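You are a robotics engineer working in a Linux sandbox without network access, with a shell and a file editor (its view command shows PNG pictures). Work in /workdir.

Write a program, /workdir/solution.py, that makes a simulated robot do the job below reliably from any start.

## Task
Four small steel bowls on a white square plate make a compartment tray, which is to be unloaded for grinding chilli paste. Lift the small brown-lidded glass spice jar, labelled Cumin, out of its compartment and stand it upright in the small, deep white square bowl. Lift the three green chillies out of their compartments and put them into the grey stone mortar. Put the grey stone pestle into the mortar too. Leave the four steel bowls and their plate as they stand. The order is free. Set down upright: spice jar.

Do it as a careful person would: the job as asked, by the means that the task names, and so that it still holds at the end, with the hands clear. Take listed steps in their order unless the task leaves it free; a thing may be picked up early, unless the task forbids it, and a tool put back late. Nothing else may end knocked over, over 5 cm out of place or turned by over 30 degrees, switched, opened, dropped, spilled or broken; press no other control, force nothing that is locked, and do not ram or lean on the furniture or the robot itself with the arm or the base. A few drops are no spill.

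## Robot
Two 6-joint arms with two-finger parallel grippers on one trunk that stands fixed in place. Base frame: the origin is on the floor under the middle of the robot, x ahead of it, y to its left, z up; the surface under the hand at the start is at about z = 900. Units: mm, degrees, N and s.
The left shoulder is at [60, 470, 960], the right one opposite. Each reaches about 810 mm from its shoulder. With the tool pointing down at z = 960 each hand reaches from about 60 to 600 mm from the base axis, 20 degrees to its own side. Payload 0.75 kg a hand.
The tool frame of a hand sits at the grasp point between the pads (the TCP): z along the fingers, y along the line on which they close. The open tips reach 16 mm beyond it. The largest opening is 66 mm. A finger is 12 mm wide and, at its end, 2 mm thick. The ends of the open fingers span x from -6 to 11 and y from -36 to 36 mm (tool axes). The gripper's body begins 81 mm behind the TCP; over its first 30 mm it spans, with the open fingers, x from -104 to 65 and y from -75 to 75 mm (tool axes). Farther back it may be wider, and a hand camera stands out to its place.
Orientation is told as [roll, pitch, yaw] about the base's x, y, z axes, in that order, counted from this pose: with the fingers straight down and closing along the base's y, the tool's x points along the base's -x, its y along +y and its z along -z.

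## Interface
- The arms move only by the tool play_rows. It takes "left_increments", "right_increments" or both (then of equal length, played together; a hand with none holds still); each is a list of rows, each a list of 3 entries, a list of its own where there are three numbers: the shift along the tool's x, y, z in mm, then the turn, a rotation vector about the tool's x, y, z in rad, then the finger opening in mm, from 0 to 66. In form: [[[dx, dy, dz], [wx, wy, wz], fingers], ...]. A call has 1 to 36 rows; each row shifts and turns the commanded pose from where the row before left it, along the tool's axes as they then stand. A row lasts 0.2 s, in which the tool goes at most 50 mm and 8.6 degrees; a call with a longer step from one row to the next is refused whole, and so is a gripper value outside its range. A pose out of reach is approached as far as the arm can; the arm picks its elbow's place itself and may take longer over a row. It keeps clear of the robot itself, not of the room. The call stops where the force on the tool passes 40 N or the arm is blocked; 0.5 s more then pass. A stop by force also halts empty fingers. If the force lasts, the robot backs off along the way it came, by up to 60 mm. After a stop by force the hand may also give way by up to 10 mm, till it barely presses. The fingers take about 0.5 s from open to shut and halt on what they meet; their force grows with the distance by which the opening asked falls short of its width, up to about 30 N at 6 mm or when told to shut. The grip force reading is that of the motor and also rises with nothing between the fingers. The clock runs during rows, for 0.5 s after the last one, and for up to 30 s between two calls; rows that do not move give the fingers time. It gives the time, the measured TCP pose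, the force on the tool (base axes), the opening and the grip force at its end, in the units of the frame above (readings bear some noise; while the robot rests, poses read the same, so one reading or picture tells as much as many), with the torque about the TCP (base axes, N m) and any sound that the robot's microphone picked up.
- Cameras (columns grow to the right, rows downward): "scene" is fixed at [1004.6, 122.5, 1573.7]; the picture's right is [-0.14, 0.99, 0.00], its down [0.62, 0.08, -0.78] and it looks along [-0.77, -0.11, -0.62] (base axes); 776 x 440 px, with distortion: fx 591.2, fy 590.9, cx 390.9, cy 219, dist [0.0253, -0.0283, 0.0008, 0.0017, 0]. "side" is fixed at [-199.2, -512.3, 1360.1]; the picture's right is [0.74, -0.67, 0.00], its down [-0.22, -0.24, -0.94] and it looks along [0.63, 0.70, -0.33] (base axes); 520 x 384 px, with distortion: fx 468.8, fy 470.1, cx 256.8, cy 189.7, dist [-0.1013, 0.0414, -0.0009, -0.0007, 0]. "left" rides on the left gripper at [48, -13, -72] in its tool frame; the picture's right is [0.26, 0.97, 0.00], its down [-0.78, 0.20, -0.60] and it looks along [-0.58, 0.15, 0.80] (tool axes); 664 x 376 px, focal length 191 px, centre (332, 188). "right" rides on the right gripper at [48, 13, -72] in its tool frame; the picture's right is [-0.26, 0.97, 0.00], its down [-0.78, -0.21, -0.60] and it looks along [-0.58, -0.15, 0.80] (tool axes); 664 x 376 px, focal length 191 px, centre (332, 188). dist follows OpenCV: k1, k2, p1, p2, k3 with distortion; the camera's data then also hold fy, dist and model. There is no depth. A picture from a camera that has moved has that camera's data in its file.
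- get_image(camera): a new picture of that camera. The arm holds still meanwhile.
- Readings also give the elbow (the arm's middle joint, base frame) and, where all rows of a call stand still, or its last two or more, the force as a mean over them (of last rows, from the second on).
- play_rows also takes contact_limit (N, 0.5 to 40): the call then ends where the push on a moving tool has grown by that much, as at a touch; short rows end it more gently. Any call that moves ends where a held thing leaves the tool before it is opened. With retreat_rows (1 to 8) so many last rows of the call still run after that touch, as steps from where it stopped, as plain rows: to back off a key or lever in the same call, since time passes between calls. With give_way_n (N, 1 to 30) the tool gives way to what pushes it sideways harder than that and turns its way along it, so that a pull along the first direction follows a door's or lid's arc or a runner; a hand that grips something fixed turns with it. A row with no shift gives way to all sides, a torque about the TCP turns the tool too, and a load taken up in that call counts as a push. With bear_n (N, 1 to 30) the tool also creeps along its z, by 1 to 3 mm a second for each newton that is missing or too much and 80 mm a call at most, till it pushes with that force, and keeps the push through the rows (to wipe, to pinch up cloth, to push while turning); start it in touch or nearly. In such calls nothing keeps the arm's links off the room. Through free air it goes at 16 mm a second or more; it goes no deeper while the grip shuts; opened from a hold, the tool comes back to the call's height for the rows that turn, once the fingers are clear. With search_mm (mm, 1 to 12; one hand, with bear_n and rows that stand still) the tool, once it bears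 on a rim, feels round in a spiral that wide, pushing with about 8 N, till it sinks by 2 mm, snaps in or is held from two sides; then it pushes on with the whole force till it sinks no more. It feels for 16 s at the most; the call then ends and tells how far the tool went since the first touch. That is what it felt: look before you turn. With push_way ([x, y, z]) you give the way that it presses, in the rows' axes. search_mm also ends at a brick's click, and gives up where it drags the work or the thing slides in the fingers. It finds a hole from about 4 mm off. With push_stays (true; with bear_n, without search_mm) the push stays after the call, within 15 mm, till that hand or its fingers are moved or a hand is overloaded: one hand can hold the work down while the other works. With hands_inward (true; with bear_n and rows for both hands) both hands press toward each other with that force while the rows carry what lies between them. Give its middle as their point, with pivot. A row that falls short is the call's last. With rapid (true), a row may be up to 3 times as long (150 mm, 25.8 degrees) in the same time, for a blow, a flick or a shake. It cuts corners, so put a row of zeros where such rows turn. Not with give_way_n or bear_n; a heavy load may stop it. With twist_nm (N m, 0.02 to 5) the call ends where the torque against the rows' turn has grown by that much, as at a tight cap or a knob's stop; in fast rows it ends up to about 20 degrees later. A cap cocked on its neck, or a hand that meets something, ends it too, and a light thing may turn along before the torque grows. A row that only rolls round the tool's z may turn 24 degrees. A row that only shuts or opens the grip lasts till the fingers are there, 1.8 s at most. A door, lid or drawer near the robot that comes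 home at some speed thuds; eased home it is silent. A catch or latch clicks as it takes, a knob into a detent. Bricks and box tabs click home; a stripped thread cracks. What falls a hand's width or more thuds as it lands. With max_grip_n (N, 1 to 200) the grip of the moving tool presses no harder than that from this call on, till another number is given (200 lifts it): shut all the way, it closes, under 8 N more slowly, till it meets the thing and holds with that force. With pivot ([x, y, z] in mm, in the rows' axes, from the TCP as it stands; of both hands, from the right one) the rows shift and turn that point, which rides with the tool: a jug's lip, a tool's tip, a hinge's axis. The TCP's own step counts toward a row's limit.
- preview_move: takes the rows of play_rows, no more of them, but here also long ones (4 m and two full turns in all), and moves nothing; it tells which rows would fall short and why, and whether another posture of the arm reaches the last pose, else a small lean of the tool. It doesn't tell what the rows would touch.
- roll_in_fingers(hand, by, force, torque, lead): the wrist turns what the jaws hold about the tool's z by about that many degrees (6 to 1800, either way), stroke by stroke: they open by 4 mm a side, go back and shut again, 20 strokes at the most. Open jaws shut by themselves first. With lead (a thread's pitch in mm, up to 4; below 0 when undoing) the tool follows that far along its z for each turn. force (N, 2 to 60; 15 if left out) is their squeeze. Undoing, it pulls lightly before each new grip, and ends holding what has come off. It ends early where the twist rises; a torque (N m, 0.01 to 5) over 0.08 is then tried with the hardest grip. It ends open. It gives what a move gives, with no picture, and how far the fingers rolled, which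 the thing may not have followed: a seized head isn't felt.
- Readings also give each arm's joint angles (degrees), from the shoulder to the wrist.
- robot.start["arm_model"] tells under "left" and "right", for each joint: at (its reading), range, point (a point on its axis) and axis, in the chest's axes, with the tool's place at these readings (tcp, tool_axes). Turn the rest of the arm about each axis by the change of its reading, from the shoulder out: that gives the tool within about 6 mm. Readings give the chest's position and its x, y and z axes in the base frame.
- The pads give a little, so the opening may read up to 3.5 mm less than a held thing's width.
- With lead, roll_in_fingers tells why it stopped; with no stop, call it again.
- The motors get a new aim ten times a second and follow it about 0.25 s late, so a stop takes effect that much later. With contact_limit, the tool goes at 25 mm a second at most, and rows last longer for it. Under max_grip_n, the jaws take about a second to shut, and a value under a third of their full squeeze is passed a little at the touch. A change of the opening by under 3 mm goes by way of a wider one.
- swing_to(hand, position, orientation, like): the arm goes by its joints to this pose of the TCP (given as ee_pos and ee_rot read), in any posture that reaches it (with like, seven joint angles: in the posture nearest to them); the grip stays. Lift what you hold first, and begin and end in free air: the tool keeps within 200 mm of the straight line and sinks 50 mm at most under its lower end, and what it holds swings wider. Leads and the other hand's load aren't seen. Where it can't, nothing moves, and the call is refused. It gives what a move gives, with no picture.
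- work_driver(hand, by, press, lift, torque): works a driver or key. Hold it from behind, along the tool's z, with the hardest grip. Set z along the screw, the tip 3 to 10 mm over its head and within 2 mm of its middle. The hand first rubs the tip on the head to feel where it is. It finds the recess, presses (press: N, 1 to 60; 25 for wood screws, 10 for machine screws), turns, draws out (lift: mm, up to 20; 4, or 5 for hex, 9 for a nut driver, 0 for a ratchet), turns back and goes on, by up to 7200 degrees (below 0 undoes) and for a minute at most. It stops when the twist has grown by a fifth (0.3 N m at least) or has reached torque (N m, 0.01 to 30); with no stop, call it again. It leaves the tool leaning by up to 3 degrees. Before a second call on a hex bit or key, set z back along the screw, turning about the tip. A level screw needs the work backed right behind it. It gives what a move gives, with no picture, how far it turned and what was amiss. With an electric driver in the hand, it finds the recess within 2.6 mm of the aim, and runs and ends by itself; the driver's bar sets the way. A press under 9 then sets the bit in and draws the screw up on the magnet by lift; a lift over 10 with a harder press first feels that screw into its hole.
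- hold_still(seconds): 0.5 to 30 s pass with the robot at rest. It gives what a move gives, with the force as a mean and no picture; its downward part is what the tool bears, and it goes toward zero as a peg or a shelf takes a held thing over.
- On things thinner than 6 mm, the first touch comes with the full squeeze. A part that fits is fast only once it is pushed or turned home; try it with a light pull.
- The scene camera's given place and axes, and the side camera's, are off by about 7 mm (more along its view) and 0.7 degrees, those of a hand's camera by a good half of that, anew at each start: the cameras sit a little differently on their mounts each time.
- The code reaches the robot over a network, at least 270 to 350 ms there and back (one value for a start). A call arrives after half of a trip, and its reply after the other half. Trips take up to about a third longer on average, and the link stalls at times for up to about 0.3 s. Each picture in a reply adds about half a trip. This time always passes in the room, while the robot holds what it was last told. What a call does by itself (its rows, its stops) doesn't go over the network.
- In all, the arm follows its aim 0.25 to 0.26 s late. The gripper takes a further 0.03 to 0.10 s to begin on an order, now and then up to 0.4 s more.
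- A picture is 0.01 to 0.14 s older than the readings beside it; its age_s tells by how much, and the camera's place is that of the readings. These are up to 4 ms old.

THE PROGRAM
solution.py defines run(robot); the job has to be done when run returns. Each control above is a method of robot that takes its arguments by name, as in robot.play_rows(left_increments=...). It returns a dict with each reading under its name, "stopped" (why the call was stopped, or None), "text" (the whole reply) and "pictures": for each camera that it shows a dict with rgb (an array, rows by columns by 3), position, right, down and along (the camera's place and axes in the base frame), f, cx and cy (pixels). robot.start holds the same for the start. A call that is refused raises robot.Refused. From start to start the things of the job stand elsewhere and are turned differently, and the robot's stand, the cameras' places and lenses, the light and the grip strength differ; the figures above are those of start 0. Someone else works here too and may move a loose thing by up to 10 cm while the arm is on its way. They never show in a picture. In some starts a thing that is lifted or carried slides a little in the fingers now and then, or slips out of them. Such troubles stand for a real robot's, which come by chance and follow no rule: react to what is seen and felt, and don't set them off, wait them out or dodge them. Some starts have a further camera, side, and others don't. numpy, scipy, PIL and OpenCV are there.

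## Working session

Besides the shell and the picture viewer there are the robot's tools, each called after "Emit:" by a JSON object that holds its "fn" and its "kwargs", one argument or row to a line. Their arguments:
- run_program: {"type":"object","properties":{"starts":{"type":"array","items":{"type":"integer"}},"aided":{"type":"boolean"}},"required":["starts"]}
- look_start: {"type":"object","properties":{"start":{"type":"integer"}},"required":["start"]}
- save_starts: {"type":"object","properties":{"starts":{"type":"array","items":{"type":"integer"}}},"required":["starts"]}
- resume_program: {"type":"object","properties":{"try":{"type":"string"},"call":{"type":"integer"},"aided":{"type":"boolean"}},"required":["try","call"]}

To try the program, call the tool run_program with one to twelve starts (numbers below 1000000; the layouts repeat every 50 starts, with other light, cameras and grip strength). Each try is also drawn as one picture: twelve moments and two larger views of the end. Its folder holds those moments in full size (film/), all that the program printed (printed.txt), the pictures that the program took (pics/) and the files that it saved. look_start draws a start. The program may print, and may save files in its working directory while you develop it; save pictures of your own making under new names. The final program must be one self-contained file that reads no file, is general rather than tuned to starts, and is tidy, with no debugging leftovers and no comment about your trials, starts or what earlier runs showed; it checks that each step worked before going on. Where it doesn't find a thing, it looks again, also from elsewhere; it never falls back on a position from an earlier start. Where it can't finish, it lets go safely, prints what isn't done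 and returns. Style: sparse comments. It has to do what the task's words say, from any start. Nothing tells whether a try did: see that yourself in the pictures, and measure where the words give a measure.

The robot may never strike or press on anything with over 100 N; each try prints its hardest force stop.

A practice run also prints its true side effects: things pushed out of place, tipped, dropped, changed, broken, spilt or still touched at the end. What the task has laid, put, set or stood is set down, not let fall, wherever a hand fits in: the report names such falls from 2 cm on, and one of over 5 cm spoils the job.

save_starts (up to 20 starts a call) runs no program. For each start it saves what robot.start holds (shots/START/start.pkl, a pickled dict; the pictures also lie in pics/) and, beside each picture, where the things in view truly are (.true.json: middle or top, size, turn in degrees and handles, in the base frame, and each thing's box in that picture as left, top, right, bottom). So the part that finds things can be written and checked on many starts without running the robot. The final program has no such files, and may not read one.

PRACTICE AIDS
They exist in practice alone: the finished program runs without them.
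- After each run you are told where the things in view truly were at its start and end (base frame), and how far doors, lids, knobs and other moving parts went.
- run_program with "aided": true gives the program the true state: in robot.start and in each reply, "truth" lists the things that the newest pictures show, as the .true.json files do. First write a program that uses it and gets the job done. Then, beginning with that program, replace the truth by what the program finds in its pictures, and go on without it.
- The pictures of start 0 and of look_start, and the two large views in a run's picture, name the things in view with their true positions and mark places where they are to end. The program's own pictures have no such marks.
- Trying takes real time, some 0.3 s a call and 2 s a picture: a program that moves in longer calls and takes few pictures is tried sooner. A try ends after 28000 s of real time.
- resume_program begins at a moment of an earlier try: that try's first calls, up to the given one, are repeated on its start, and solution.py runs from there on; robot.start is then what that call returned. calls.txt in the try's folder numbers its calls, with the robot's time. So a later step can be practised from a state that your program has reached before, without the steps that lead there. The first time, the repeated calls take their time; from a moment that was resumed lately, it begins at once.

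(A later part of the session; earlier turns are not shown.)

```bash
cd /workdir && cat src/c_eye.py src/d_see.py
```

```text
# ---------------------------------------------------------------- hand cameras

# Corners of a finger in the tool frame, y counted outward from its pad; the first five span its straight edges.
FINGER = np.array([(6.9, 0.1, 16), (-2.1, 0.1, 15.8), (-24.4, 6.1, -49.4), (17.2, 21.6, -29.9), (8.4, 0, 15.1),
                   (19, 5, -36), (-20, 7, -58), (24, 6, -42), (24, 26, -42), (23, 7, -54), (23, 27, -54),
                   (18, 7, -72), (18, 27, -72), (-20, 7, -75)])
FINGER_PARTS = ([0, 1, 2, 3, 4, 5, 6], [2, 5, 6, 7, 8, 9, 10, 11, 12, 13])
FINGER_EDGES = ((3, 4, 14), (0, 1, 4), (1, 2, 14))


class Eye:
    """A hand's camera. It calibrates its arm from the room's straight edges and itself from the fingers."""

    def __init__(self, arm):
        self.arm = arm
        picture = arm.robot.start["pictures"][arm.name]
        self.lens = np.array([48.2, 12.8 * arm.side, -72.4])
        self.axes = np.array([[-0.2562 * arm.side, 0.9666, 0], [-0.7756, -0.2056 * arm.side, -0.5968],
                              [-0.5769, -0.1529 * arm.side, 0.8024]])
        self.focal, self.middle = picture["f"], np.array([picture["cx"], picture["cy"]]) - 0.5
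        self.shift, self.skew = np.zeros(3), np.zeros(2)
        self.cast, self.white = np.zeros(3), 230.0

    def aimed_at(self, point, distance, tilt, roll=0):
        """Joint angles that show a point clear of the fingers, with the hand tilted more if it has to be."""
        sight = distance * unit(self.axes[2] - 0.52 * self.axes[1]) + self.lens
        position = np.array(point, float)
        for angle in range(tilt, 90, 4):
            for _ in range(3):
                frame = rot("ZYZ", [self.arm.bearing(position), 180 - angle, roll])
                position = point - frame @ sight
            q, reached = self.arm.inverse(position, frame)
            if reached and q[2] > 58:
                return q
        raise Setback(f"the {self.arm.name} hand cannot look that far")

    def pixels(self, in_tool, shift=None):
        q = (in_tool - self.lens - (self.shift if shift is None else shift)) @ self.axes.T
        return q[..., :2] / np.maximum(q[..., 2:], 3) * self.focal + self.middle

    def calibrate_joints(self, views, room):
        arm, edges = self.arm, []
        for view in views:
            axes, _, tool = arm.chain(view.read_joints)
            edges.append((np.c_[axes.T, tool[:, :2]], *edge_planes(view.picture, view.clear_of_fingers(14))))
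        prior = np.diag(np.radians([1, 1.5, 2, 2.5, 2.5, 3, 0.25, 0.25]) ** -2.0)
        for reach in (400, 500):
            position = arm.shoulder + [reach, 0, 0]
            axes, points, _ = arm.chain(arm.inverse(position, DOWN)[0])
            lever = np.c_[np.cross(axes, position - points).T, np.zeros((3, 2))]
            prior += lever.T @ lever / 5.0 ** 2
        x = np.zeros(8)
        for slack in np.r_[np.geomspace(0.1, 0.004, 18), [0.004] * 10]:
            hessian, gradient = prior.copy(), prior @ x
            for basis, normals, noise in edges:
                turned = normals @ spin(basis @ x).T
                nearest = room.T[np.abs(turned @ room).argmin(1)]
                miss = np.sum(turned * nearest, 1)
                slope = np.cross(turned, nearest) @ basis
                variance = noise ** 2 + slack ** 2
                weight = 1 / variance / (1 + miss ** 2 / variance / 2) ** 2
                hessian += (slope * weight[:, None]).T @ slope
                gradient += slope.T @ (weight * miss)
            x -= np.linalg.solve(hessian, gradient)
        arm.offset, self.skew = np.degrees(x[:6]), np.degrees(x[6:])

    def calibrate_mount(self, views):
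        image = cv2.GaussianBlur(np.mean([view.picture["rgb"] for view in views], (0, 3)), (0, 0), 1)
        points, tangents = [], []
        for side, (a, b, count) in product((-1, 1), FINGER_EDGES):
            corners = (FINGER + [0, (OPEN + 0.3) / 2, 0]) * [1, side, 1]
            points += list(corners[a] + np.linspace(0.1, 0.88, count)[:, None] * (corners[b] - corners[a]))
            tangents += [0.01 * side * (corners[b] - corners[a])] * count
        best = np.zeros(3)
        for span, count in ((11, 23), (1.5, 13)):
            shifts = best + lattice(*[np.linspace(-span, span, count)] * 3)[:, None]
            at = self.pixels(np.array(points), shifts)
            out = 1.5 * unit(self.pixels(np.add(points, tangents), shifts) - at)[..., ::-1] * [-1, 1]
            contrast = np.tanh((sample(image, at + out) - sample(image, at - out)) / 60)
            best = shifts[contrast.sum(1).argmax(), 0]
        self.shift = best

    def calibrate_colour(self, views):
        pixels = np.concatenate([view.picture["rgb"][view.clear_of_fingers(5) > 0][::9] for view in views])
        logs = np.log(pixels + 8.0)
        self.cast = np.median(logs - logs.mean(1, keepdims=True), 0)
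        self.white = np.clip(np.percentile(pixels.mean(1), 96), 150, 250)


def picture_axes(picture):
    return np.array([picture["right"], picture["down"], picture["along"]], float)


def edge_planes(picture, usable=None):
    """For each straight edge in a picture: the normal of its plane through the lens, and its noise."""
    grey = cv2.GaussianBlur(cv2.cvtColor(picture["rgb"], cv2.COLOR_RGB2GRAY), (0, 0), 0.6)
    detector = cv2.createLineSegmentDetector(cv2.LSD_REFINE_STD, 1.0, 0.6, 0.6)
    found = detector.detect(cv2.resize(grey, None, fx=1.5, fy=1.5, interpolation=cv2.INTER_CUBIC))[0]
    if found is None:
        return np.zeros((0, 3)), np.zeros(0)
    ends = (found.reshape(-1, 2, 2).astype(float) + 0.5) / 1.5
    length = norm(ends[:, 0] - ends[:, 1])
    keep = length > 10
    if usable is not None:
        keep &= sample(usable, ends.mean(1)) > 0.5
    matrix = np.array([[picture["f"], 0, picture["cx"]], [0, picture.get("fy", picture["f"]), picture["cy"]],
                       [0, 0, 1]], float)
    flat = cv2.undistortPoints(ends.reshape(-1, 1, 2), matrix, np.array(picture.get("dist", [0] * 5), float))
    rays = np.insert(flat.reshape(-1, 2, 2), 2, 1.0, axis=2)[keep] @ picture_axes(picture)
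    return unit(np.cross(rays[:, 0], rays[:, 1])), np.hypot(0.35 / length[keep], 0.003)


def room_frame(picture):
    """The directions of the room's walls, from a fixed camera; within its error they count as square."""
    normals, noise = edge_planes(picture)
    angles = np.arange(-45, 45, 0.25)
    miss = np.minimum(np.abs(heading(angles) @ normals.T), np.abs(heading(angles + 90) @ normals.T))
    angle = angles[(np.exp(-(miss / 0.02) ** 2) / noise).sum(1).argmax()]
    return rot("z", angle if abs(angle) > 2.5 else 0.0)


def ramp(x, low, high):
    return np.clip((x - low) / (high - low), 0, 1)


class View:
    """A hand camera's picture, placed by the latest calibration."""

    def __init__(self, eye, other_arm):
        self.eye, self.other_arm = eye, other_arm.body(other_arm.joints)
        self.picture = eye.arm.robot.get_image(camera=eye.arm.name)["pictures"][eye.arm.name]
        self.read_joints, self.read_pose, self.opening = eye.arm.read_joints, eye.arm.read_pose, eye.arm.opening
        self.place()

    def place(self):
        eye, (p0, r0) = self.eye, self.read_pose
        p1, r1 = eye.arm.corrected(self.read_joints, p0, r0)
        self.position = p1 + r1 @ (r0.T @ (self.picture["position"] - p0) + eye.shift)
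        self.axes = picture_axes(self.picture) @ r0 @ (r1 @ rot("xy", eye.skew)).T

    def project(self, points):
        q = (points - self.position) @ self.axes.T
        return q[..., :2] / np.maximum(q[..., 2:], 1e-3) * self.eye.focal + self.eye.middle

    def clear_of_fingers(self, margin):
        mask = np.ones(self.picture["rgb"].shape[:2], np.float32)
        for side, part in product((-1, 1), FINGER_PARTS):
            corners = self.eye.pixels((FINGER[part] + [0, self.opening / 2, 0]) * [1, side, 1])
            cv2.fillConvexPoly(mask, cv2.convexHull(np.round(corners).astype(np.int32)), 0)
        return cv2.erode(mask, np.ones((2 * margin + 1,) * 2, np.uint8))

    @cached_property
    def cues(self):
        """Maps from 0 to 1 of how much each pixel looks like a material; NaN where a hand is in the way."""
        rgb = cv2.GaussianBlur(self.picture["rgb"].astype(np.float32), (0, 0), 0.6)
        red, green, blue = (np.log(rgb + 8) - self.eye.cast).transpose(2, 0, 1)
        hue = (red - green) / np.maximum(red - blue, 0.05)
        grey = rgb.mean(2) / np.float32(self.eye.white)
        brown = ramp(red - blue + 0.2 * grey, 0.27, 0.47) * ramp(hue, 0.15, 0.25) * ramp(hue, 0.72, 0.62)
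        disc = cv2.getStructuringElement(cv2.MORPH_ELLIPSE, (7, 7))
        upper, lower = (cv2.morphologyEx(grey, way, disc) for way in (cv2.MORPH_CLOSE, cv2.MORPH_OPEN))
        grain = cv2.medianBlur(np.log((upper + 0.18) / (lower + 0.18)), 5)
        light = ramp(upper + 0.8 * np.minimum(grain, 0.2), 0.22, 0.75)
        glazed = cv2.dilate(ramp(lower - grain, 0.58, 0.78), np.ones((5, 5), np.uint8))
        leafy = np.minimum(green - red, 0.6 * (green - blue)) * np.exp(green / 2)
        leafy = ramp(leafy / np.maximum(0.42 * cv2.dilate(leafy, disc), 1), 0.55, 1.45)
        leafy, brown, lid = (cv2.morphologyEx(image, cv2.MORPH_CLOSE, disc[1:-1, 1:-1])
                             for image in (leafy, brown, brown * ramp(hue, 0.39, 0.46)))
        maps = {"green": leafy, "brown": brown, "lid": lid,
                "light": np.maximum(light, brown), "white": ramp(grey, 0.4, 0.8),
                "stone": light * ramp(grain, -0.055, 0.07) * (1 - np.max([glazed, leafy, brown], 0))}
        clear = self.clear_of_fingers(3)
        for sphere in self.other_arm:
            sight = sphere[:3] - self.position
            outline = sphere[:3] + (sphere[3] + 14) * heading(np.arange(0, 360, 30)) @ frame_along(unit(sight)).T
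            if sight @ self.axes[2] > sphere[3] + 30:
                cv2.fillConvexPoly(clear, self.project(outline).astype(np.int32), 0)
        return {name: np.where(clear, image, np.nan).astype(np.float32) for name, image in maps.items()}

    def past(self, obstacles, thing):
        """This view with those parts of a thing blanked out that lie behind obstacles."""
        points = np.array([thing.point(s) for s in np.arange(thing.shape.low + 6, thing.shape.high - 5, 6)])
        rays = points[:, None] + unit(self.position - points)[:, None] * np.arange(12, 170, 3)[:, None]
        hidden = points[np.min([other.distance(rays).min(1) for other in obstacles], 0) < 0]
        if not len(hidden):
            return self
        view, clear = copy(self), np.ones(self.picture["rgb"].shape[:2], np.uint8)
        for point in hidden:
            radius = (thing.shape.radius + 5) * self.eye.focal / norm(point - self.position)
            cv2.circle(clear, np.clip(self.project(point), -999, 9999).astype(int).tolist(), int(radius) + 1, 0, -1)
        view.cues = {name: np.where(clear, self.cues[name], np.float32("nan")) for name in PROBES[thing.kind]}
        return view

    def cue_at(self, name, points):
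        pixels = np.clip(self.project(points), -9, 9999).astype(np.float32).reshape(-1, 2)
        table = np.resize(pixels, (len(pixels) // 1024 + 1, 1024, 2))
        values = cv2.remap(self.cues[name], table, None, cv2.INTER_LINEAR, borderValue=np.nan)
        return values.ravel()[:len(pixels)].reshape(points.shape[:-1])


# ---------------------------------------------------------------- finding things

def ring(height, radius, angles, ball=0.0):
    return [(height, radius, ball, angle) for angle in angles]


def flanks(kind, stations, shade=0.0):
    return [probe for s in stations for probe in ring(s, SHAPES[kind].width_at(s) / 2 - shade, (0, 180))]


# Points on each silhouette, by cue: a ring's height and radius, a ball rolled along it, and the
# direction round the line of sight in which the silhouette is met (90 is along the thing's axis).
PROBES = {
    "chilli": {"green": flanks("chilli", (-52, -42, -31, -20, -9, 2, 13, 23, 33, 48))
               + ring(-56, 0, (250, 290), 3) + ring(35, 0, (40, 140), 7.5)},
    "pestle": dict.fromkeys(("stone", "light"), flanks("pestle", range(-62, 51, 16), 1.0)
                            + ring(-68, 6, (230, 270, 310), 7.5) + ring(56, 0, (35, 70, 110, 145), 19.3)),
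    "jar": {"lid": ring(50.5, 19, range(0, 181, 60)) + ring(34.5, 19, range(180, 361, 60)),
            "brown": ring(50.5, 19, (30, 90, 150)) + flanks("jar", (46, 38), 0.5) + flanks("jar", (12, 6), 2)
            + ring(1.5, 19.5, (225, 270, 315)),
            "light": flanks("jar", (-12, -34)) + ring(-50, 21, (240, 300))},
    "mortar": {"stone": ring(89, 64, range(0, 360, 12)) + ring(47, 14, range(190, 351, 16), 46)},
    "bowl": {"white": np.arange(0, 360, 12)},
}
# The cue that marks a thing, its blob's radius, the blob's station and the heights at which it may lie.
MARKS = {"chilli": ("green", 8, 15, range(908, 1005, 8)), "pestle": ("light", 17, 40, (919,)),
         "jar": ("lid", 17, 42, range(921, 1002, 10))}
UPRIGHT = np.cos(np.radians(7))
STANDING = np.array([1, 1, 0, 0, 0, 1, 0, 0.0])
FREEDOM = {"chilli": np.array([1, 1, 1, 1, 1, 1, 0.5, 0.5]), "pestle": np.array([1, 1, 1, 1, 1, 1, 0, 0.0]),
           "jar": np.array([1, 1, 1, 1, 1, 1, 0, 0.0]), "mortar": STANDING, "bowl": STANDING}


def silhouette(poses, probes, viewpoint):
    """For many poses of a thing: points on its silhouette, the outward directions, and the depth of material."""
    centre, axis = poses.centre[:, None], poses.axis[:, None]
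    if poses.kind == "bowl":
        corner = np.clip(heading(probes) * 75, [-47.5, -42, 0], [47.5, 42, 0])
        outward = unit(heading(probes) * 75 - corner)
        turn = poses.frame.transpose(0, 2, 1)
        return centre + (corner + 20 * outward + 56 * UP) @ turn, outward @ turn, 20.0
    height, radius, ball, angle = np.array(probes).T[..., None]
    middle = centre + height * axis
    if poses.bend.any():
        middle = middle + bow(height) * np.sum(poses.frame[..., :2] * poses.bend[..., None, :], -1)[:, None]
    sight = unit(middle - viewpoint)
    across = unit(np.cross(sight, axis))
    outward = np.cos(np.radians(angle)) * across + np.sin(np.radians(angle)) * np.cross(across, sight)
    spoke = unit(outward - np.sum(outward * axis, -1, keepdims=True) * axis)
    return middle + radius * spoke + ball * outward, outward, radius + ball


def evidence(poses, view, slack):
    """For many poses: how well the silhouette is borne out, and how much of it is in view, both per probe."""
    contrasts = []
    for cue, probes in PROBES[poses.kind].items():
        points, outward, depth = silhouette(poses, probes, view.position)
        margin = slack + 1.2 * norm(points - view.position)[..., None] / view.eye.focal
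        inside = view.cue_at(cue, points - np.minimum(margin, depth) * outward)
        outside = view.cue_at(cue, points + margin * outward)
        if poses.kind in ("pestle", "mortar"):
            contrasts.append(inside - outside - (cue == "light") * outside ** 2)
        else:
            contrasts.append(inside - outside - 0.5 * (1 - inside))
    if poses.kind == "pestle":  # it is told by its grain before a light ground, by its lightness before a dark one
        contrasts = np.where(np.greater(*np.nansum(contrasts, 2))[:, None], *contrasts)
    else:
        contrasts = np.concatenate(contrasts, 1)
    return np.nansum(contrasts, 1) / contrasts.shape[1], np.isfinite(contrasts).mean(1)


def nearness(view, point):
    return min((300 / norm(point - view.position)) ** 2, 2)


def support(poses, views, slack):
    """Evidence summed over views. A view that speaks against a pose counts as nothing: it may be obstructed."""
    return sum(np.maximum(evidence(poses, view, slack), 0) * nearness(view, poses.centre.mean(0)) for view in views)


def match(poses, views, slack):
    contrast, seen = support(poses, views, slack)
    return contrast / (seen + 0.4)


def judge(thing, view):
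    """How well the visible part of a thing matches a view, and how much of it that is."""
    contrast, seen = np.ravel(evidence(thing.varied(np.zeros((1, 8))), view, 2.0))
    return contrast / max(seen, 0.1), seen


def refine(thing, views, spread, slack=3.0, loyalty=0.002):
    """Fit a pose to the views by the cross-entropy method. `spread` holds the ways and amounts it may be off."""
    views = [view for view in views if judge(thing, view)[1] > 0.2]
    if not views:
        return thing, 0.0
    shares = [judge(thing, view)[1] for view in views]
    ways = np.diag(spread)[spread > 0] if spread.ndim == 1 else spread
    mean, root = np.zeros(len(ways)), np.eye(len(ways))
    random = np.random.default_rng(0)
    for shrink in np.geomspace(1, 0.08, 9):
        trials = mean + random.standard_normal((30 * len(ways), len(ways))) @ root.T
        poses, strain, scores = thing.varied(trials @ ways), loyalty * np.sum(trials ** 2, 1), 0.0
        for view, share in zip(views, shares):
            contrast, seen = np.maximum(evidence(poses, view, slack * shrink), 0)
            scores += share * nearness(view, thing.centre) * (contrast / np.maximum(seen, share) - strain)
        elite = trials[np.argsort(-scores)[:len(trials) // 8]] - mean
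        root = np.linalg.cholesky(elite.T @ elite / len(elite) + (0.15 * shrink) ** 2 * np.eye(len(ways)))
        mean = mean + elite.mean(0)
    return thing.varied(mean @ ways), match(thing.varied(mean[None] @ ways), views, 1.5)[0]


def find_container(kind, views, middle=(470, 30), span=(240, 360)):
    """The best fit of the bowl or the mortar within a part of the counter, with its score."""
    x, y, yaw = lattice(*(np.arange(m - s, m + s + 1, 12) for m, s in zip(middle, span)),
                        range(0, 180, 30) if kind == "bowl" else [0]).T
    poses = Thing(kind, np.c_[x, y, 0 * x + COUNTER], rot("z", yaw[:, None]))
    scores, fits = match(poses, views, 8.0), []
    for _ in range(4):
        best = scores.argmax()
        scores[(norm(poses.centre - poses.centre[best]) < 30) & (np.abs(yaw - yaw[best]) < 45)] = -1
        fits.append(refine(poses[best], views, 7 * STANDING, 8.0))
    return max(fits, key=lambda pair: pair[1])


def blobs(kind, views, count):
    """Places where the views agree on a patch of the thing's colour and size."""
    cue, radius, _, heights = MARKS[kind]
    cell = 4 if radius < 10 else 6
    xs, ys = np.arange(200, 720, cell), np.arange(-460, 520, cell)
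    points = lattice(heights, xs, ys)[:, [1, 2, 0]]
    total, seen = 0.0, 0.7
    for view in views:
        values = view.cue_at(cue, points)
        total, seen = total + np.nan_to_num(values), seen + np.isfinite(values)
    volume = (total / seen).reshape(len(heights), len(xs), len(ys))
    inner, outer = (gaussian_filter(volume, np.array([0, k, k]) * radius / cell) for k in (0.55, 1.3))
    response = (inner - outer) * inner
    reach = int(max(radius, 24) / cell) | 1
    peaks = np.flatnonzero((response == maximum_filter(response, (5, reach, reach))) & (response > 0.01))
    return points[peaks[np.argsort(-response.ravel()[peaks])[:count]]]


def find(kind, views, count=1):
    """Search the whole counter for `count` things; returns separate fits with their scores, best first."""
    slopes = {"chilli": range(-40, 41, 20), "pestle": [2], "jar": (-20, 0, 25, 50, 70, 90)}[kind]
    slides = {"chilli": (-12, 5, 22), "pestle": range(-15, 101, 14), "jar": [0]}[kind]
    azimuth, slope, slide = lattice(range(0, 360, 10), slopes, slides).T
    frames = frame_along(heading(azimuth, slope))
    offsets = frames[..., 2] * (slide[:, None] - MARKS[kind][2])
    slack = min(MARKS[kind][1] / 2, 8)
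    rough = []
    for point in blobs(kind, views, 8 + 4 * count):
        poses = Thing(kind, point + offsets, frames)
        best = poses[support(poses, views, slack)[0].argmax()]
        rough.append((best, match(best[None], views, slack)[0]))
    rough = sorted(rough, key=lambda pair: -pair[1])[:2 + 2 * count]
    spread = 7 * (STANDING if kind == "pestle" else FREEDOM[kind])
    return separate([fit_either_way(thing, views, spread, slack) for thing, score in rough if score > 0.12])


def fit_either_way(thing, views, spread, slack):
    """Refine a pose and its likeliest rival, the rod reversed or the jar upright; returns the better one."""
    fit = refine(thing, views, spread, slack)
    if thing.kind == "jar":
        rival = refine(Thing("jar", fit[0].point(38) - 38 * UP), views, spread * (np.arange(8) < 3), slack)
        return rival if fit[0].axis[2] > UPRIGHT or rival[1] > 0.95 * fit[1] else fit
    rival = refine(fit[0].reversed(), views, spread, slack)
    return max(fit, rival, key=lambda pair: support(pair[0].varied(np.zeros((1, 8))), views, 0.5)[0])


def find_inside(kind, mortar, views):
    """Rods that stand in the mortar and lean on its rim, with their scores."""
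    azimuth, slope, aside, out = lattice(range(0, 360, 8), range(30, 81, 10), range(-24, 25, 12), range(20, 81, 10)).T
    axes = -heading(azimuth, slope)
    girth = SHAPES[kind].width_at(-20) / 2
    rest = mortar.centre + 52 * heading(azimuth + aside) + 89 * UP + girth * heading(azimuth, slope + 90)
    poses = Thing(kind, rest - (SHAPES[kind].low + out[:, None]) * axes, frame_along(axes))
    gap = mortar.distance(poses.point(55)) - SHAPES[kind].width_at(55) / 2
    poses = poses[(gap > -3) & (gap < 20) & (poses.point(55)[:, 2] > COUNTER + 15)]
    scores, fits = match(poses, views, 3.0), []
    for _ in range(5 if kind == "chilli" else 2):
        best = poses[scores.argmax()]
        scores[norm(poses.point(-35) - best.point(-35)) < 14] = -1
        fits.append(refine(best, [view.past([mortar], best) for view in views], 3 * FREEDOM[kind]))
    return separate(fits)


def slips(thing, pinch, frame):
    """Unit changes of a held thing's pose: it slides, sinks into the fingers, droops and bends; then it strays aside."""
    ways = np.zeros((8, 8))
    ways[[0, 1, 4], :3] = thing.axis, np.cross(thing.axis, frame[:, 1]), frame[:, 1]
    ways[[5, 2, 6], :6] = np.c_[np.cross(np.radians(frame.T), thing.centre - pinch), frame.T]
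    ways[[3, 7], 6:] = ways[[1, 4], :3] @ thing.frame[:, :2]
    return ways


def fit_from_aside(thing, ways, view):
    """Fit a held rod within the plane between the pads, which its own hand's camera sees edge-on."""
    changes = lattice(range(-20, 21, 5), range(-40, 41, 4), range(-40, 41, 4))
    strain = np.sum((changes / (8, 10, 16)) ** 2, 1)
    best = changes[np.argmax(evidence(thing.varied(changes @ ways[:3]), view, 4.0)[0] - 0.002 * strain)]
    return refine(thing.varied(best @ ways[:3]), [view], 3 * ways[:3 + (thing.kind == "chilli")], loyalty=0.01)[0]


def separate(fits):
    kept = []
    for thing, score in sorted(fits, key=lambda pair: -pair[1]):
        if all(np.percentile(other.distance(thing.surface()), 35) > 6 for other, _ in kept):
            kept.append((thing, score))
    return kept


def align(arms, landmarks, views):
    """Shift the arms' models so that both hands see the landmarks at the same places."""
    slopes, misses = [], []
    for (index, thing), view in product(enumerate(landmarks, len(arms)), views):
        if judge(thing, view)[1] < 0.7:
            continue
        seen = refine(thing, [view], np.array([9, 9, 0, 0, 0, 0, 0, 0.0]), 7)[0]
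        if judge(seen, view)[0] > 0.35:
            across = frame_along(unit(seen.point(50) - view.position))[:, :2].T
            signs = np.zeros(len(arms) + len(landmarks))
            signs[[arms.index(view.eye.arm), index]] = 1, -1
            slopes.append(np.kron(signs, across))
            misses.append(across @ (thing.centre - seen.centre))
    if not slopes:
        return
    doubt = np.ravel([(5, 5, 1.5)] * len(arms) + [(50, 50, 10 if t.kind == "jar" else 1.5) for t in landmarks])
    fit = least_squares(lambda x: np.r_[(np.array(slopes) @ x - misses).ravel() / 2, x / doubt], 0 * doubt,
                        loss="soft_l1", f_scale=1.5)
    for arm, shift in zip(arms, fit.x.reshape(-1, 3)):
        arm.displace(shift)
```

```bash
cd /workdir && cat src/e_plan.py
```

```text
# ---------------------------------------------------------------- planning

CLUTTER = COUNTER + 40  # low dishes may stand anywhere, so only fingers go beneath this height
STATIONS = {"chilli": {-10: 0, -20: 3, 5: 3, 20: 4, -32: 14, 32: 25, -42: 40},  # where a thing may be held, and at what cost
            "pestle": {-18: 0, -32: 2, 0: 10, -55: 20, 45: 25}, "jar": {12: 0, 0: 6, 42: 12}}
PINCH = {"chilli": (2.0, 0.0, 6.0), "pestle": (2.0, 0.0, 2.0), "jar": (2.0, 0.0, 3.0)}
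CONTAINER = {"jar": "bowl", "chilli": "mortar", "pestle": "mortar"}


def clearance(spheres, positions, frames, obstacles, floor):
    """The least gap between the hand, at each of the given tool poses, and its surroundings."""
    points = positions[:, None] + spheres[:, :3] @ frames.transpose(0, 2, 1)
    gaps = points[..., 2] - floor
    for thing in obstacles:
        near = np.all(np.abs(points - thing.centre) < max(thing.shape.radius, thing.shape.high) + 55, -1)
        gaps[near] = np.minimum(gaps[near], thing.distance(points[near]))
    return (gaps - spheres[:, 3]).min(1)


def gape(width):
    return min(OPEN, width + (17 if width < 20 else 24))


def hand_frames(arm, poses, tilts, leans=(0,)):
    """Tool frames that close across rods at the given poses, as (pose index, frame, slant).

    The slant is the angle from the tool's x to the rod's axis.
    """
    index, tilt, lean, flip = lattice(np.arange(len(poses.centre)), tilts, leans, (-1, 1)).T
    rods = poses[index.astype(int)]
    bearing = arm.bearing(rods.centre)
    z = unit(heading(bearing, tilt - 90) + np.tan(np.radians(lean))[:, None] * heading(bearing + 90))
    y = flip[:, None] * unit(np.cross(z, rods.axis) + 1e-6 * heading(bearing + 90))
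    frame = np.stack([np.cross(y, z), y, z], -1)
    along = np.einsum("ni,nij->nj", rods.axis, frame)
    return index.astype(int), frame, np.degrees(np.arctan2(along[:, 2], along[:, 0]))


def postures(arm, position, frame, width, obstacles, floor=COUNTER):
    """Costs and joint angles of tool poses at which the fingers work on something of the given width."""
    spheres, shut = hand_spheres(arm.side, gape(width)), hand_spheres(arm.side, width)
    spheres = np.r_[spheres, shut[shut[:, 2] > -1]]
    tips = position[:, 2] + (frame[:, 2] @ spheres[spheres[:, 2] > 7, :3].T).min(1)
    shortfall = np.maximum(floor + 1 - tips, 0)
    position = position + shortfall[:, None] * UP
    q, keep = arm.inverse(position, frame)
    keep &= shortfall < 8
    floors = np.where(spheres[:, 2] < -75, CLUTTER, COUNTER - 12)
    firm, tray, soft = (clearance(spheres, position[keep], frame[keep],
                                  [thing for thing in obstacles if thing.kind in kinds], floors)
                        for kinds in (("mortar", "bowl", "jar", "pestle"), ["compartment"], ("chilli", "bunch")))
    cost = np.full(len(q), np.inf)
    cost[keep] = (np.where((firm > 0) & (tray > -6), 0.3 * np.maximum(12 - np.minimum(firm, tray), 0) ** 2, np.inf)
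                  + np.maximum(8 - soft, 0) ** 2 / 12)
    return (cost + shortfall + (q[:, 3] / 20) ** 2 + (np.maximum(60 - q[:, 2], 0) / 5) ** 2
            + (q[:, 5] / 90) ** 2 + (frame[:, 2, 1] / 0.22) ** 2), q


def holds(arm, poses, costs, station, obstacles, tilts, leans=(0,), floor=COUNTER):
    """All sound ways to hold a rod by its `station` at the given poses, as (cost, slant, joint angles)."""
    index, frame, slant = hand_frames(arm, poses, tilts, leans)
    keep = np.abs(np.sin(np.radians(slant))) < 0.87
    position = poses[index[keep]].point(station) - frame[keep] @ PINCH[poses.kind]
    cost, q = postures(arm, position, frame[keep], poses.shape.width_at(station), obstacles, floor)
    return [values[np.isfinite(cost)] for values in (cost + costs[index[keep]], slant[keep], q)]


def goals(arm, kind, container, contents, lanes):
    """Poses, with their costs, in which a thing may be let go in its container.

    `lanes` are the bearings along which hands reach in later; no rod should lean that way.
    """
    if kind == "jar":
        shifts = lattice((0, -6, 6), (0, -6, 6), [51.0])
        return (Thing(kind, container.centre + shifts @ container.frame.T, [np.eye(3)] * len(shifts)),
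                2 * norm(shifts[:, :2]))
    if kind == "chilli":
        slopes, ends, spots, rest = (53, 60, 67, 75), (60, -60), (-14, 0, 14), 22
    else:
        slopes, ends, spots, rest = (48, 56, 64, 74, 85), [56], (-8, 0, 8), 46
    slope, end, swing, ahead, aside, lift = lattice(slopes, ends, range(0, 360, 30), spots, spots, (0, 7, 15)).T
    azimuth = arm.bearing(container.centre) + swing
    down = heading(azimuth, -slope)
    feet = ahead[:, None] * heading(azimuth) + aside[:, None] * heading(azimuth + 90) + (rest + lift)[:, None] * UP
    poses = Thing(kind, container.centre + feet - np.abs(end)[:, None] * down,
                  frame_along(np.sign(end)[:, None] * down))
    stations = np.arange(-50, 51, 10)
    points = np.array([poses.point(s) for s in stations])
    girth = np.array([[SHAPES[kind].width_at(s) / 2] for s in stations])
    rim_gap = np.where(points[..., 2] > COUNTER + 65, container.distance(points) - girth, 50).min(0)
    costs = 0.8 * lift + np.where(rim_gap > 2, (rim_gap - 2) / 8, (2 - rim_gap) / 1.5) ** 2 + 12 * (end < 0)
    for other in contents:
        costs += (np.maximum(girth - other.distance(points), 0).max(0) / 7) ** 2
    for lane in lanes:
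        costs += 25 * ramp(angle_between(azimuth, lane), 85, 35)
    best = costs.reshape(-1, 27).argsort(1).argsort(1).ravel() < 6
    return poses[best], costs[best]


def resting_places(kind, obstacles):
    """For each of twelve directions: a pose, with its cost, lying on the free counter among the known things."""
    front = min(thing.centre[0] for thing in obstacles)
    x, y, azimuth = lattice(front + np.arange(30, 181, 30), range(-120, 301, 30), range(0, 360, 30)).T
    poses = Thing(kind, np.c_[x, y, 0 * x + COUNTER + SHAPES[kind].radius - 2], frame_along(heading(azimuth)))
    points = np.array([poses.point(s) for s in (-60, 0, 60)])
    room = np.min([thing.distance(points).min(0) - 45 * (thing.kind == "compartment") for thing in obstacles], 0)
    costs = (np.maximum(70 - room, 0) / 8) ** 2 + (y / 100) ** 2 + ((x - front) / 70) ** 2
    best = costs.reshape(-1, 12).argmin(0) * 12 + np.arange(12)
    return poses[best], costs[best]


def plan_pick(arm, thing, places, obstacles):
    """The best grasp that also allows one of the places, as (cost, station, joint angles)."""
    floor = max(COUNTER, thing.surface()[:, 2].min() - (12 if thing.centre[2] > COUNTER + 36 else 2))
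    filled = [Thing("bunch", mortar.centre) for mortar in obstacles if mortar.kind == "mortar"
              and not juts_from(mortar, thing) and sum(juts_from(mortar, other) for other in obstacles) > 1]
    best = np.inf, None, None
    for station, reluctance in STATIONS[thing.kind].items():
        pick_cost, slant, q = holds(arm, thing[None], np.zeros(1), station, obstacles + filled,
                                    np.arange(-42, 80, 4), np.arange(-42, 43, 6), floor)
        pick_cost += reluctance + (np.sin(np.radians(slant)) / 0.3) ** 2
        if pick_cost.min(initial=np.inf) >= best[0]:
            continue
        put_cost, put_slant, _ = holds(arm, *places, station, obstacles, np.arange(-10, 92, 4))
        if thing.kind != "jar":  # the heavier end droops once the rod is lifted
            slant = slant + 0.35 * (8 - station) * np.cos(np.radians(slant))
        total = np.where(angle_between(slant[:, None], put_slant) < 2.5, put_cost, np.inf).min(1, initial=np.inf)
        total += pick_cost
        if total.min() < best[0]:
            best = total.min(), station, q[total.argmin()]
    return best


def plan_place(arm, places, obstacles, blocked=()):
    """Joint angles that bring the load, as it sits in the fingers, to the best of the places; or None."""
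    load, (poses, costs) = arm.load, places
    index, frame, slant = hand_frames(arm, poses, np.arange(-20, 96, 3))
    mismatch = angle_between(slant, np.degrees(np.arctan2(load.axis[2], load.axis[0])))
    keep = mismatch < (10 if load.kind == "jar" else 20)
    if not keep.any():
        return None
    rods = poses[index[keep]]
    foot = -52 * rods.axis[:, 2:]
    position = rods.point(foot) - np.einsum("nij,nj->ni", frame[keep], load.point(foot))
    cost, q = postures(arm, position, frame[keep], arm.opening + 1, obstacles)
    cost += costs[index[keep]] + (mismatch[keep] / 3) ** 2 + norm(q - arm.joints) / 20
    for spot in blocked:
        cost += 60 * ramp(norm((position - spot)[:, :2]), 35, 0)
    return q[cost.argmin()] if np.isfinite(cost.min()) else None


def is_placed(thing, container):
    if thing.kind == "jar":
        x, y, z = container.local(thing.point(-51))
        return thing.axis[2] > UPRIGHT and max(abs(x), abs(y)) < 32 and z < 16
    lowest = min((container.local(thing.point(s)) for s in (-50, 50)), key=lambda point: point[2])
    return norm(lowest[:2]) < 52 and lowest[2] < 76 and norm(container.local(thing.centre)[:2]) < 52


def juts_from(container, thing):
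    x, y, z = container.local(thing.centre)
    return np.hypot(x, y) < 60 or (np.hypot(x, y) < 125 and z > 40 and abs(thing.axis[2]) > 0.3)
```

```bash
cd /workdir && cat src/f_job.py
```

```text
# ---------------------------------------------------------------- the job

COUNT = {"jar": 1, "chilli": 3, "pestle": 1}
SQUEEZE = {"jar": 22, "chilli": 11, "pestle": 200}
SURE = {"jar": 0.3, "chilli": 0.33, "pestle": 0.37, "mortar": 0.2, "bowl": 0.35}
LEEWAY = {**FREEDOM, "jar": np.array([1, 1, 1, 0.1, 0.1, 0.1, 0, 0])}  # one camera alone misjudges the jar's tilt
GIVE = {"jar": (15, 14), "chilli": (4, 7), "pestle": (7, 22)}  # how far a load may slide and droop in the fingers
PARKED = np.array([0, -20, 90, 0, 90, 0.0])
HEADROOM = COUNTER + 85

# Viewpoints of the left hand (point, distance, tilt, roll); the right hand mirrors them.
WALL_VIEWS = [((600, 350, 1130), 290, 65, -55), ((620, 200, 1150), 290, 75, 0), ((560, 150, 1100), 290, 60, 55)]
SURVEY_VIEWS = [((370, 300, 930), 400, 10, 55), ((470, 200, 930), 400, 20, 55), ((350, 60, 930), 400, 18, 30),
                ((500, 20, 930), 390, 24, 15), ((370, -110, 930), 400, 30, -45), ((420, 200, 930), 380, 12, -10)]
WIDER_VIEWS = [((280, 400, 910), 330, 0, 20), ((520, 420, 910), 330, 16, 0), ((620, 220, 910), 350, 24, -30),
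               ((620, -40, 910), 360, 30, 0), ((440, 100, 910), 310, 0, -70), ((270, 100, 910), 330, 0, -20)]

Grasp = namedtuple("Grasp", "cost arm station q stopovers")


class Job:
    def __init__(self, robot):
        self.robot = robot
        self.arms = [Arm(robot, "right"), Arm(robot, "left")]
        self.eyes = {arm: Eye(arm) for arm in self.arms}
        self.containers, self.compartments, self.tray_untouched = {}, [], True
        self.loose, self.placed, self.delivered = [], [], []
        self.views, self.failures = [], dict.fromkeys(COUNT, 0)

    def other(self, arm):
        return self.arms[1 - self.arms.index(arm)]

    def arm_beside(self, thing):
        return self.arms[int(thing.centre[1] > 0)]

    def obstacles(self):
        return [*self.containers.values(), *self.compartments, *self.loose, *self.placed]

    def goals(self, arm, kind):
        container = self.containers[CONTAINER[kind]]
        later = {self.arm_beside(thing) for thing in self.loose if CONTAINER[thing.kind] == container.kind}
        return goals(arm, kind, container, self.placed, [other.bearing(container.centre) for other in later])

    # moving and looking

    def travel(self, arm, q):
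        """Move to a posture by a route that stays above everything on the counter."""
        spheres = hand_spheres(arm.side, OPEN)
        if arm.load is not None:
            spheres = np.r_[spheres, np.insert(arm.load.surface(), 3, 0.0, axis=1)]
        ends = [(joints, arm.forward(joints)[0][2]) for joints in (arm.joints, q)]
        for top in min(ends[0][1], ends[1][1]) + np.arange(0, 240, 15):
            route = [arm.shifted(joints, max(top - height, 0) * UP) for joints, height in ends]
            positions, frames = map(np.array, zip(*map(arm.forward, np.linspace(*route, 16))))
            if clearance(spheres, positions, frames, self.obstacles(), HEADROOM).min() > 20:
                break
        other = self.other(arm)
        mine = np.concatenate([arm.body(joints) for joints in (*np.linspace(*route, 10), q)])
        theirs = other.body(other.joints)
        if (norm(mine[:, None, :3] - theirs[:, :3]) - mine[:, 3:] - theirs[:, 3]).min() < 35:
            self.stand_aside(other)
        arm.move(*route, q)

    def stand_aside(self, arm):
        if arm.load is None:
            arm.move(arm.raised(arm.joints, max(1130 - arm.pose[0][2], 0)), PARKED)
        else:
            position, frame = arm.pose
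            frame = rot("z", 10 * arm.side - arm.joints[0]) @ frame
            aside = arm.inverse(arm.shoulder + 480 * heading(10 * arm.side) + 190 * UP, frame)[0]
            arm.move(arm.shifted(arm.joints, max(1150 - position[2], 0) * UP), aside)

    def view(self, arm):
        return View(self.eyes[arm], self.other(arm))

    def showing(self, thing, views):
        """Those of the views in which a good part of a thing is not hidden behind the dishes."""
        dishes = [*self.containers.values(), *self.compartments]
        return [view for view in (view.past(dishes, thing) for view in views) if judge(thing, view)[1] > 0.3]

    def look(self, arm, point, distance, tilt, roll=0):
        self.travel(arm, self.eyes[arm].aimed_at(point, distance, tilt, roll))
        return self.view(arm)

    def tour(self, viewpoints):
        views = []
        for arm in self.arms:
            if norm(self.other(arm).joints - PARKED) > 15:
                self.stand_aside(self.other(arm))
            arm.grip = OPEN
            views += [self.look(arm, (x, -arm.side * y, z), distance, tilt, -arm.side * roll)
                      for (x, y, z), distance, tilt, roll in viewpoints]
        return views

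    def watch(self, arm, container):
        q = self.eyes[arm].aimed_at(container.centre + 75 * UP, 350, 38)
        if np.abs(q - arm.joints).max() > 4 or arm.grip < OPEN:
            arm.grip = OPEN
            self.travel(arm, q)

    # taking stock

    def calibrate(self):
        room = room_frame(self.robot.start["pictures"]["scene"])
        views = self.tour(WALL_VIEWS + SURVEY_VIEWS)
        for eye in self.eyes.values():
            own = [view for view in views if view.eye is eye]
            eye.calibrate_mount(own)
            eye.calibrate_joints(own, room)
            eye.calibrate_colour(own[len(WALL_VIEWS):])
            self.views += own[len(WALL_VIEWS):]
        for view in self.views:
            view.place()
        fits = [find_container(kind, self.views) for kind in ("bowl", "mortar")]
        fits += find("pestle", self.views)[:1] + find("jar", self.views)[:1]
        align(self.arms, [thing for thing, score in fits if score > 0.7 * SURE[thing.kind]], self.views)
        for view in self.views:
            view.place()

    def read_views(self):
        """Sort what the views show into loose and placed things; returns the sightings that are in doubt."""
        fits = [find_container(kind, self.views) for kind in ("bowl", "mortar")]
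        self.containers = {thing.kind: thing for thing, score in fits if score > SURE[thing.kind]}
        self.loose, self.placed, doubtful = [], [], []
        for kind, count in COUNT.items():
            container = self.containers.get(CONTAINER[kind])
            if container is None:
                continue
            delivered, things = [thing for thing in self.delivered if thing.kind == kind], []
            for thing, score in find(kind, self.views, count):
                surplus = kind != "jar" and len(things) + len(delivered) >= count
                if score > SURE[kind] + (0.2 if kind == "chilli" and juts_from(container, thing) else 0.1 * surplus):
                    things.append(thing)
                elif score > 0.5 * SURE[kind] and (kind == "jar" or not juts_from(container, thing)):
                    doubtful.append(thing)
            loose = [thing for thing in things[:count] if not is_placed(thing, container)]
            self.loose += loose
            # rods hide each other in the mortar, so one that was put there and lies nowhere else counts as placed
            self.placed += (things if kind == "jar" else delivered[::-1])[:count - len(loose)]
        return doubtful

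    def clear_up(self, doubtful):
        """Look closely at doubtful sightings of what is lacking, and for rods that fell into the mortar."""
        for thing in doubtful:
            for arm in (self.arm_beside(thing), self.other(self.arm_beside(thing))):
                with suppress(Setback):
                    if thing.kind in self.lacking(self.loose + self.placed):
                        thing = self.inspect(arm, thing)[0]
                        placed = is_placed(thing, self.containers[CONTAINER[thing.kind]])
                        (self.placed if placed else self.loose).append(thing)
                    break
        mortar = self.containers.get("mortar")
        for kind, sure in (("chilli", 0.35), ("pestle", 0.26)) if mortar else ():
            for thing, score in find_inside(kind, mortar, self.views):
                if score > sure and is_placed(thing, mortar) and kind in self.lacking(self.loose + self.placed):
                    self.placed.append(thing)

    def lacking(self, things):
        return [kind for kind, count in COUNT.items() for _ in range(count - sum(t.kind == kind for t in things))]

    def take_stock(self):
        if self.views:
            self.views = self.tour(SURVEY_VIEWS)
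        else:
            self.calibrate()
        self.read_views()
        if self.lacking(self.loose + self.placed):
            self.views += self.tour(WIDER_VIEWS)
            self.clear_up(self.read_views())
        self.delivered = [thing for thing in self.delivered if CONTAINER[thing.kind] not in self.containers]
        self.delivered += self.placed
        if self.tray_untouched:
            self.compartments = [Thing("compartment", [*thing.centre[:2], COUNTER]) for thing in self.loose
                                 if thing.kind != "pestle" and thing.centre[2] > COUNTER + 35]

    def next_things(self):
        """The jar stands in the chillies' way, and the pestle goes in only when all else is seen to be in place."""
        def rank(thing):
            room_at_stem = min([other.distance(thing.point(50)[None])[0] for other in self.loose
                                if other is not thing and other.kind == "chilli"] + [20])
            return list(COUNT).index(thing.kind), -room_at_stem - thing.centre[0] / 3
        things = sorted((thing for thing in self.loose if self.failures[thing.kind] < 2 + 2 * COUNT[thing.kind]), key=rank)
        return [thing for thing in things if thing.kind != "pestle"] or things

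    # picking

    def best_grasp(self, thing, at_hand=None, stopovers=None):
        plans = []
        for arm in self.arms:
            cost, station, q = plan_pick(arm, thing, stopovers or self.goals(arm, thing.kind), self.obstacles())
            plans.append(Grasp(cost - 10 * (arm is at_hand), arm, station, q, stopovers))
        return min(plans, key=lambda plan: plan.cost)

    def choose_grasp(self, thing, at_hand=None):
        """Where no hand can both take a thing and deliver it, it is laid on the counter in between."""
        grasp = self.best_grasp(thing, at_hand)
        if grasp.cost > 80:
            poses, costs = resting_places(thing.kind, self.obstacles())
            costs += [min(self.best_grasp(poses[i]).cost, 999) + 45 for i in range(len(costs))]
            grasp = min(grasp, self.best_grasp(thing, at_hand, (poses, costs)), key=lambda plan: plan.cost)
        if grasp.q is None:
            raise Setback(f"no hand can take the {thing.kind} as it lies")
        return grasp

    def inspect(self, arm, thing, roll=0):
        arm.grip = OPEN
        views = [self.look(arm, thing.centre, 270, 36), self.look(arm, thing.centre, 260, 0, roll)]
        views = self.showing(thing, views) or sorted(self.views, key=lambda v: np.prod(judge(thing, v)))[-2:]
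        thing, score = fit_either_way(thing, views, 6 * LEEWAY[thing.kind], 5.0)
        if score < 0.8 * SURE[thing.kind] or judge(thing, views[-1])[0] < 1.2 * SURE[thing.kind]:
            raise Setback(f"the {thing.kind} is not where it was seen")
        return thing, views

    def pick(self, thing):
        kind, arm, grasp = thing.kind, None, self.choose_grasp(thing)
        for _ in self.arms:
            if grasp.arm is not arm:
                arm = grasp.arm
                self.watch(self.other(arm), self.containers[CONTAINER[kind]])
                thing, views = self.inspect(arm, thing, grasp.q[5])
                grasp = self.choose_grasp(thing, arm)
        _, arm, station, q, _ = grasp
        position, frame = arm.forward(q)
        reach, width = position - thing.point(station), thing.shape.width_at(station)
        arm.grip = gape(width)
        self.travel(arm, arm.shifted(q, -80 * frame[:, 2]))
        for back in (40 if kind == "jar" else 26, 0):
            views += self.showing(thing, [self.view(arm)]) * 2
            thing = refine(thing, views, 4 * LEEWAY[kind])[0]
            if judge(thing, views[-1])[0] < 0.7 * SURE[kind]:
                raise Setback(f"the {kind} has moved")
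            q = arm.inverse(thing.point(station) + reach, frame)[0]
            arm.move(arm.shifted(q, -back * frame[:, 2]), step=16)
        arm.settle(q)
        self.tray_untouched = False
        arm.set_grip(0, max_grip_n=SQUEEZE[kind])
        if not 0.3 < arm.opening / width < 1.45:
            raise Setback(f"the fingers missed the {kind}")
        arm.take(thing)
        arm.move(arm.shifted(q, 70 * UP), step=18)
        self.check_load(arm)
        return grasp

    def check_load(self, arm):
        """Make sure that the load is still held, and see how it sits in the fingers now."""
        arm.check_hold()
        position, frame = arm.pose
        thing = arm.load.moved(position, frame)
        slide, droop = GIVE[thing.kind]
        turns = (frame * [2, droop, 3]).T
        swings = np.cross(np.radians(turns), thing.centre - position - frame @ PINCH[thing.kind])
        ways = np.zeros((8, 8))
        ways[:3, :3] = slide * thing.axis, 2 * frame[:, 1], 1.5 * np.cross(thing.axis, frame[:, 1])
        ways[3:6, :6], ways[6:, 6:] = np.c_[swings, turns], 4 * np.eye(2)
        leeway = LEEWAY[thing.kind]
        seen, score = refine(thing, [self.view(arm)], (ways * leeway[:, None])[leeway > 0], loyalty=0.01)
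        if score > 0.22:
            arm.take(seen)

    # placing

    def stands_still(self, container, helper):
        self.watch(helper, container)
        seen, score = find_container(container.kind, [self.view(helper)], container.centre[:2], (108, 108))
        return score > 0.5 * SURE[seen.kind] and norm(seen.centre - container.centre) < 14

    def find_again(self, container, helper):
        self.stand_aside(self.other(helper))
        views = []
        for shifts in ([(0, 0, 50), (-60, 30, 50), (60, -30, 50)], [(0, 110, 50), (0, -110, 50)]):
            views += [self.look(helper, container.centre + shift, 360, 16) for shift in shifts]
            seen, score = find_container(container.kind, views, container.centre[:2], (144, 144))
            if score > SURE[seen.kind]:
                return seen
        raise Setback(f"the {container.kind} is not to be seen")

    def follow(self, container, helper):
        """Check on a container with the free hand; returns whether it stands where it was known to."""
        if self.stands_still(container, helper):
            return True
        seen = self.find_again(container, helper)
        shift = seen.centre - container.centre
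        if norm(shift) < 10:
            return True
        self.containers[seen.kind] = seen
        for thing in self.placed:
            thing.centre += shift * (CONTAINER[thing.kind] == seen.kind)
        self.watch(helper, seen)
        return False

    def over(self, arm, q, level):
        """The posture above `q` in which the lowest point of the load is at the given level."""
        return arm.shifted(q, (level - arm.load.moved(*arm.forward(q)).surface()[:, 2].min()) * UP)

    def deliver(self, arm):
        kind, aim, steady, blocked = arm.load.kind, None, False, []
        for attempt in range(12):
            container = self.containers[CONTAINER[kind]]
            rim = COUNTER + container.shape.high
            q = plan_place(arm, self.goals(arm, kind), self.obstacles(), blocked)
            if q is None:
                raise Setback(f"the {arm.name} hand cannot bring the {kind} into the {container.kind}")
            (position, frame), above = arm.forward(q), self.over(arm, q, rim + 35)
            if steady and norm(frame - aim).max() < 0.15 * attempt:
                if norm(arm.pose[0] - arm.forward(above)[0]) > 50:
                    self.travel(arm, above)
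                arm.move(self.over(arm, q, rim + 12), step=18)
                if self.lower(arm, q) < 15 + 8 * len(blocked):
                    self.placed.append(arm.load.moved(*arm.pose))
                    self.delivered.append(self.placed[-1])
                    return self.release(arm)
                blocked.append(position)
                arm.move(above, step=18)
            else:
                self.travel(arm, above)
            aim = frame
            self.check_load(arm)
            steady = self.follow(container, self.other(arm))
        raise Setback(f"the {kind} cannot be set down in the {container.kind}")

    def lay_aside(self, arm, places=None):
        q = plan_place(arm, places or resting_places(arm.load.kind, self.obstacles()), self.obstacles())
        if q is None:
            raise Setback(f"there is no room to lay the {arm.load.kind} down")
        self.travel(arm, arm.shifted(q, 90 * UP))
        arm.move(arm.shifted(q, 45 * UP), step=18)
        if self.lower(arm, q) > 35:
            raise Setback(f"something is in the way of the {arm.load.kind}")
        self.release(arm)

    def lower_in_place(self, arm):
        points = arm.load.moved(*arm.pose).surface()
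        spheres = np.r_[arm.body(arm.joints), np.insert(points, 3, 0.0, axis=1)]
        depths = np.arange(0, 300, 3)
        gaps = clearance(spheres, -depths[:, None] * UP, np.eye(3)[None], self.obstacles(), COUNTER)
        q, reached = arm.inverse(arm.pose[0] - depths[np.argmax(gaps < 3)] * UP, arm.pose[1])
        if reached:
            self.lower(arm, q)
        self.release(arm)

    def lower(self, arm, q):
        """Bring the load down; returns how far above its aim it has come to rest."""
        arm.check_hold()
        arm.move(arm.shifted(q, 30 * UP), q, step=13, free=False)
        arm.check_hold()
        return arm.pose[0][2] - arm.forward(q)[0][2]

    def release(self, arm):
        arm.load = None
        arm.move(arm.joints, free=False)  # takes the strain off, so that the hand does not jump as it opens
        arm.set_grip(arm.opening + 14, wait=4)
        back = arm.shifted(arm.joints, -36 * arm.pose[1][:, 2])
        arm.move(back, step=16, free=False)
        arm.grip = min(arm.grip + 20, OPEN)
        arm.move(arm.shifted(back, 70 * UP), step=20)

    # the whole

    def attempt(self, step, *arguments):
        try:
            step(*arguments)
            return True
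        except Setback as trouble:
            print(trouble)
            return False

    def transfer(self, thing):
        self.loose.remove(thing)
        grasp = self.pick(thing)
        if grasp.stopovers:
            self.lay_aside(grasp.arm, grasp.stopovers)
        else:
            self.deliver(grasp.arm)

    def free_hands(self):
        for arm in self.arms:
            for way in (self.deliver, self.lay_aside, self.lower_in_place):
                if arm.holding:
                    self.attempt(way, arm)
            if arm.load is not None or arm.pose[0][2] < HEADROOM + 50:
                self.attempt(self.release, arm)

    def carry_out(self):
        for rounds_left in range(14, -1, -1):
            if self.attempt(self.take_stock):
                things = self.next_things()
                if not things or not rounds_left:
                    break
                for thing in things:
                    if not self.attempt(self.transfer, thing):
                        self.failures[thing.kind] += 1
                        break
            self.free_hands()
        for arm in self.arms:
            self.attempt(self.stand_aside, arm)
        for kind in self.lacking(self.placed):
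            print(f"Not done: a {kind} is not known to be in the {CONTAINER[kind]}.")


def run(robot):
    Job(robot).carry_out()
```

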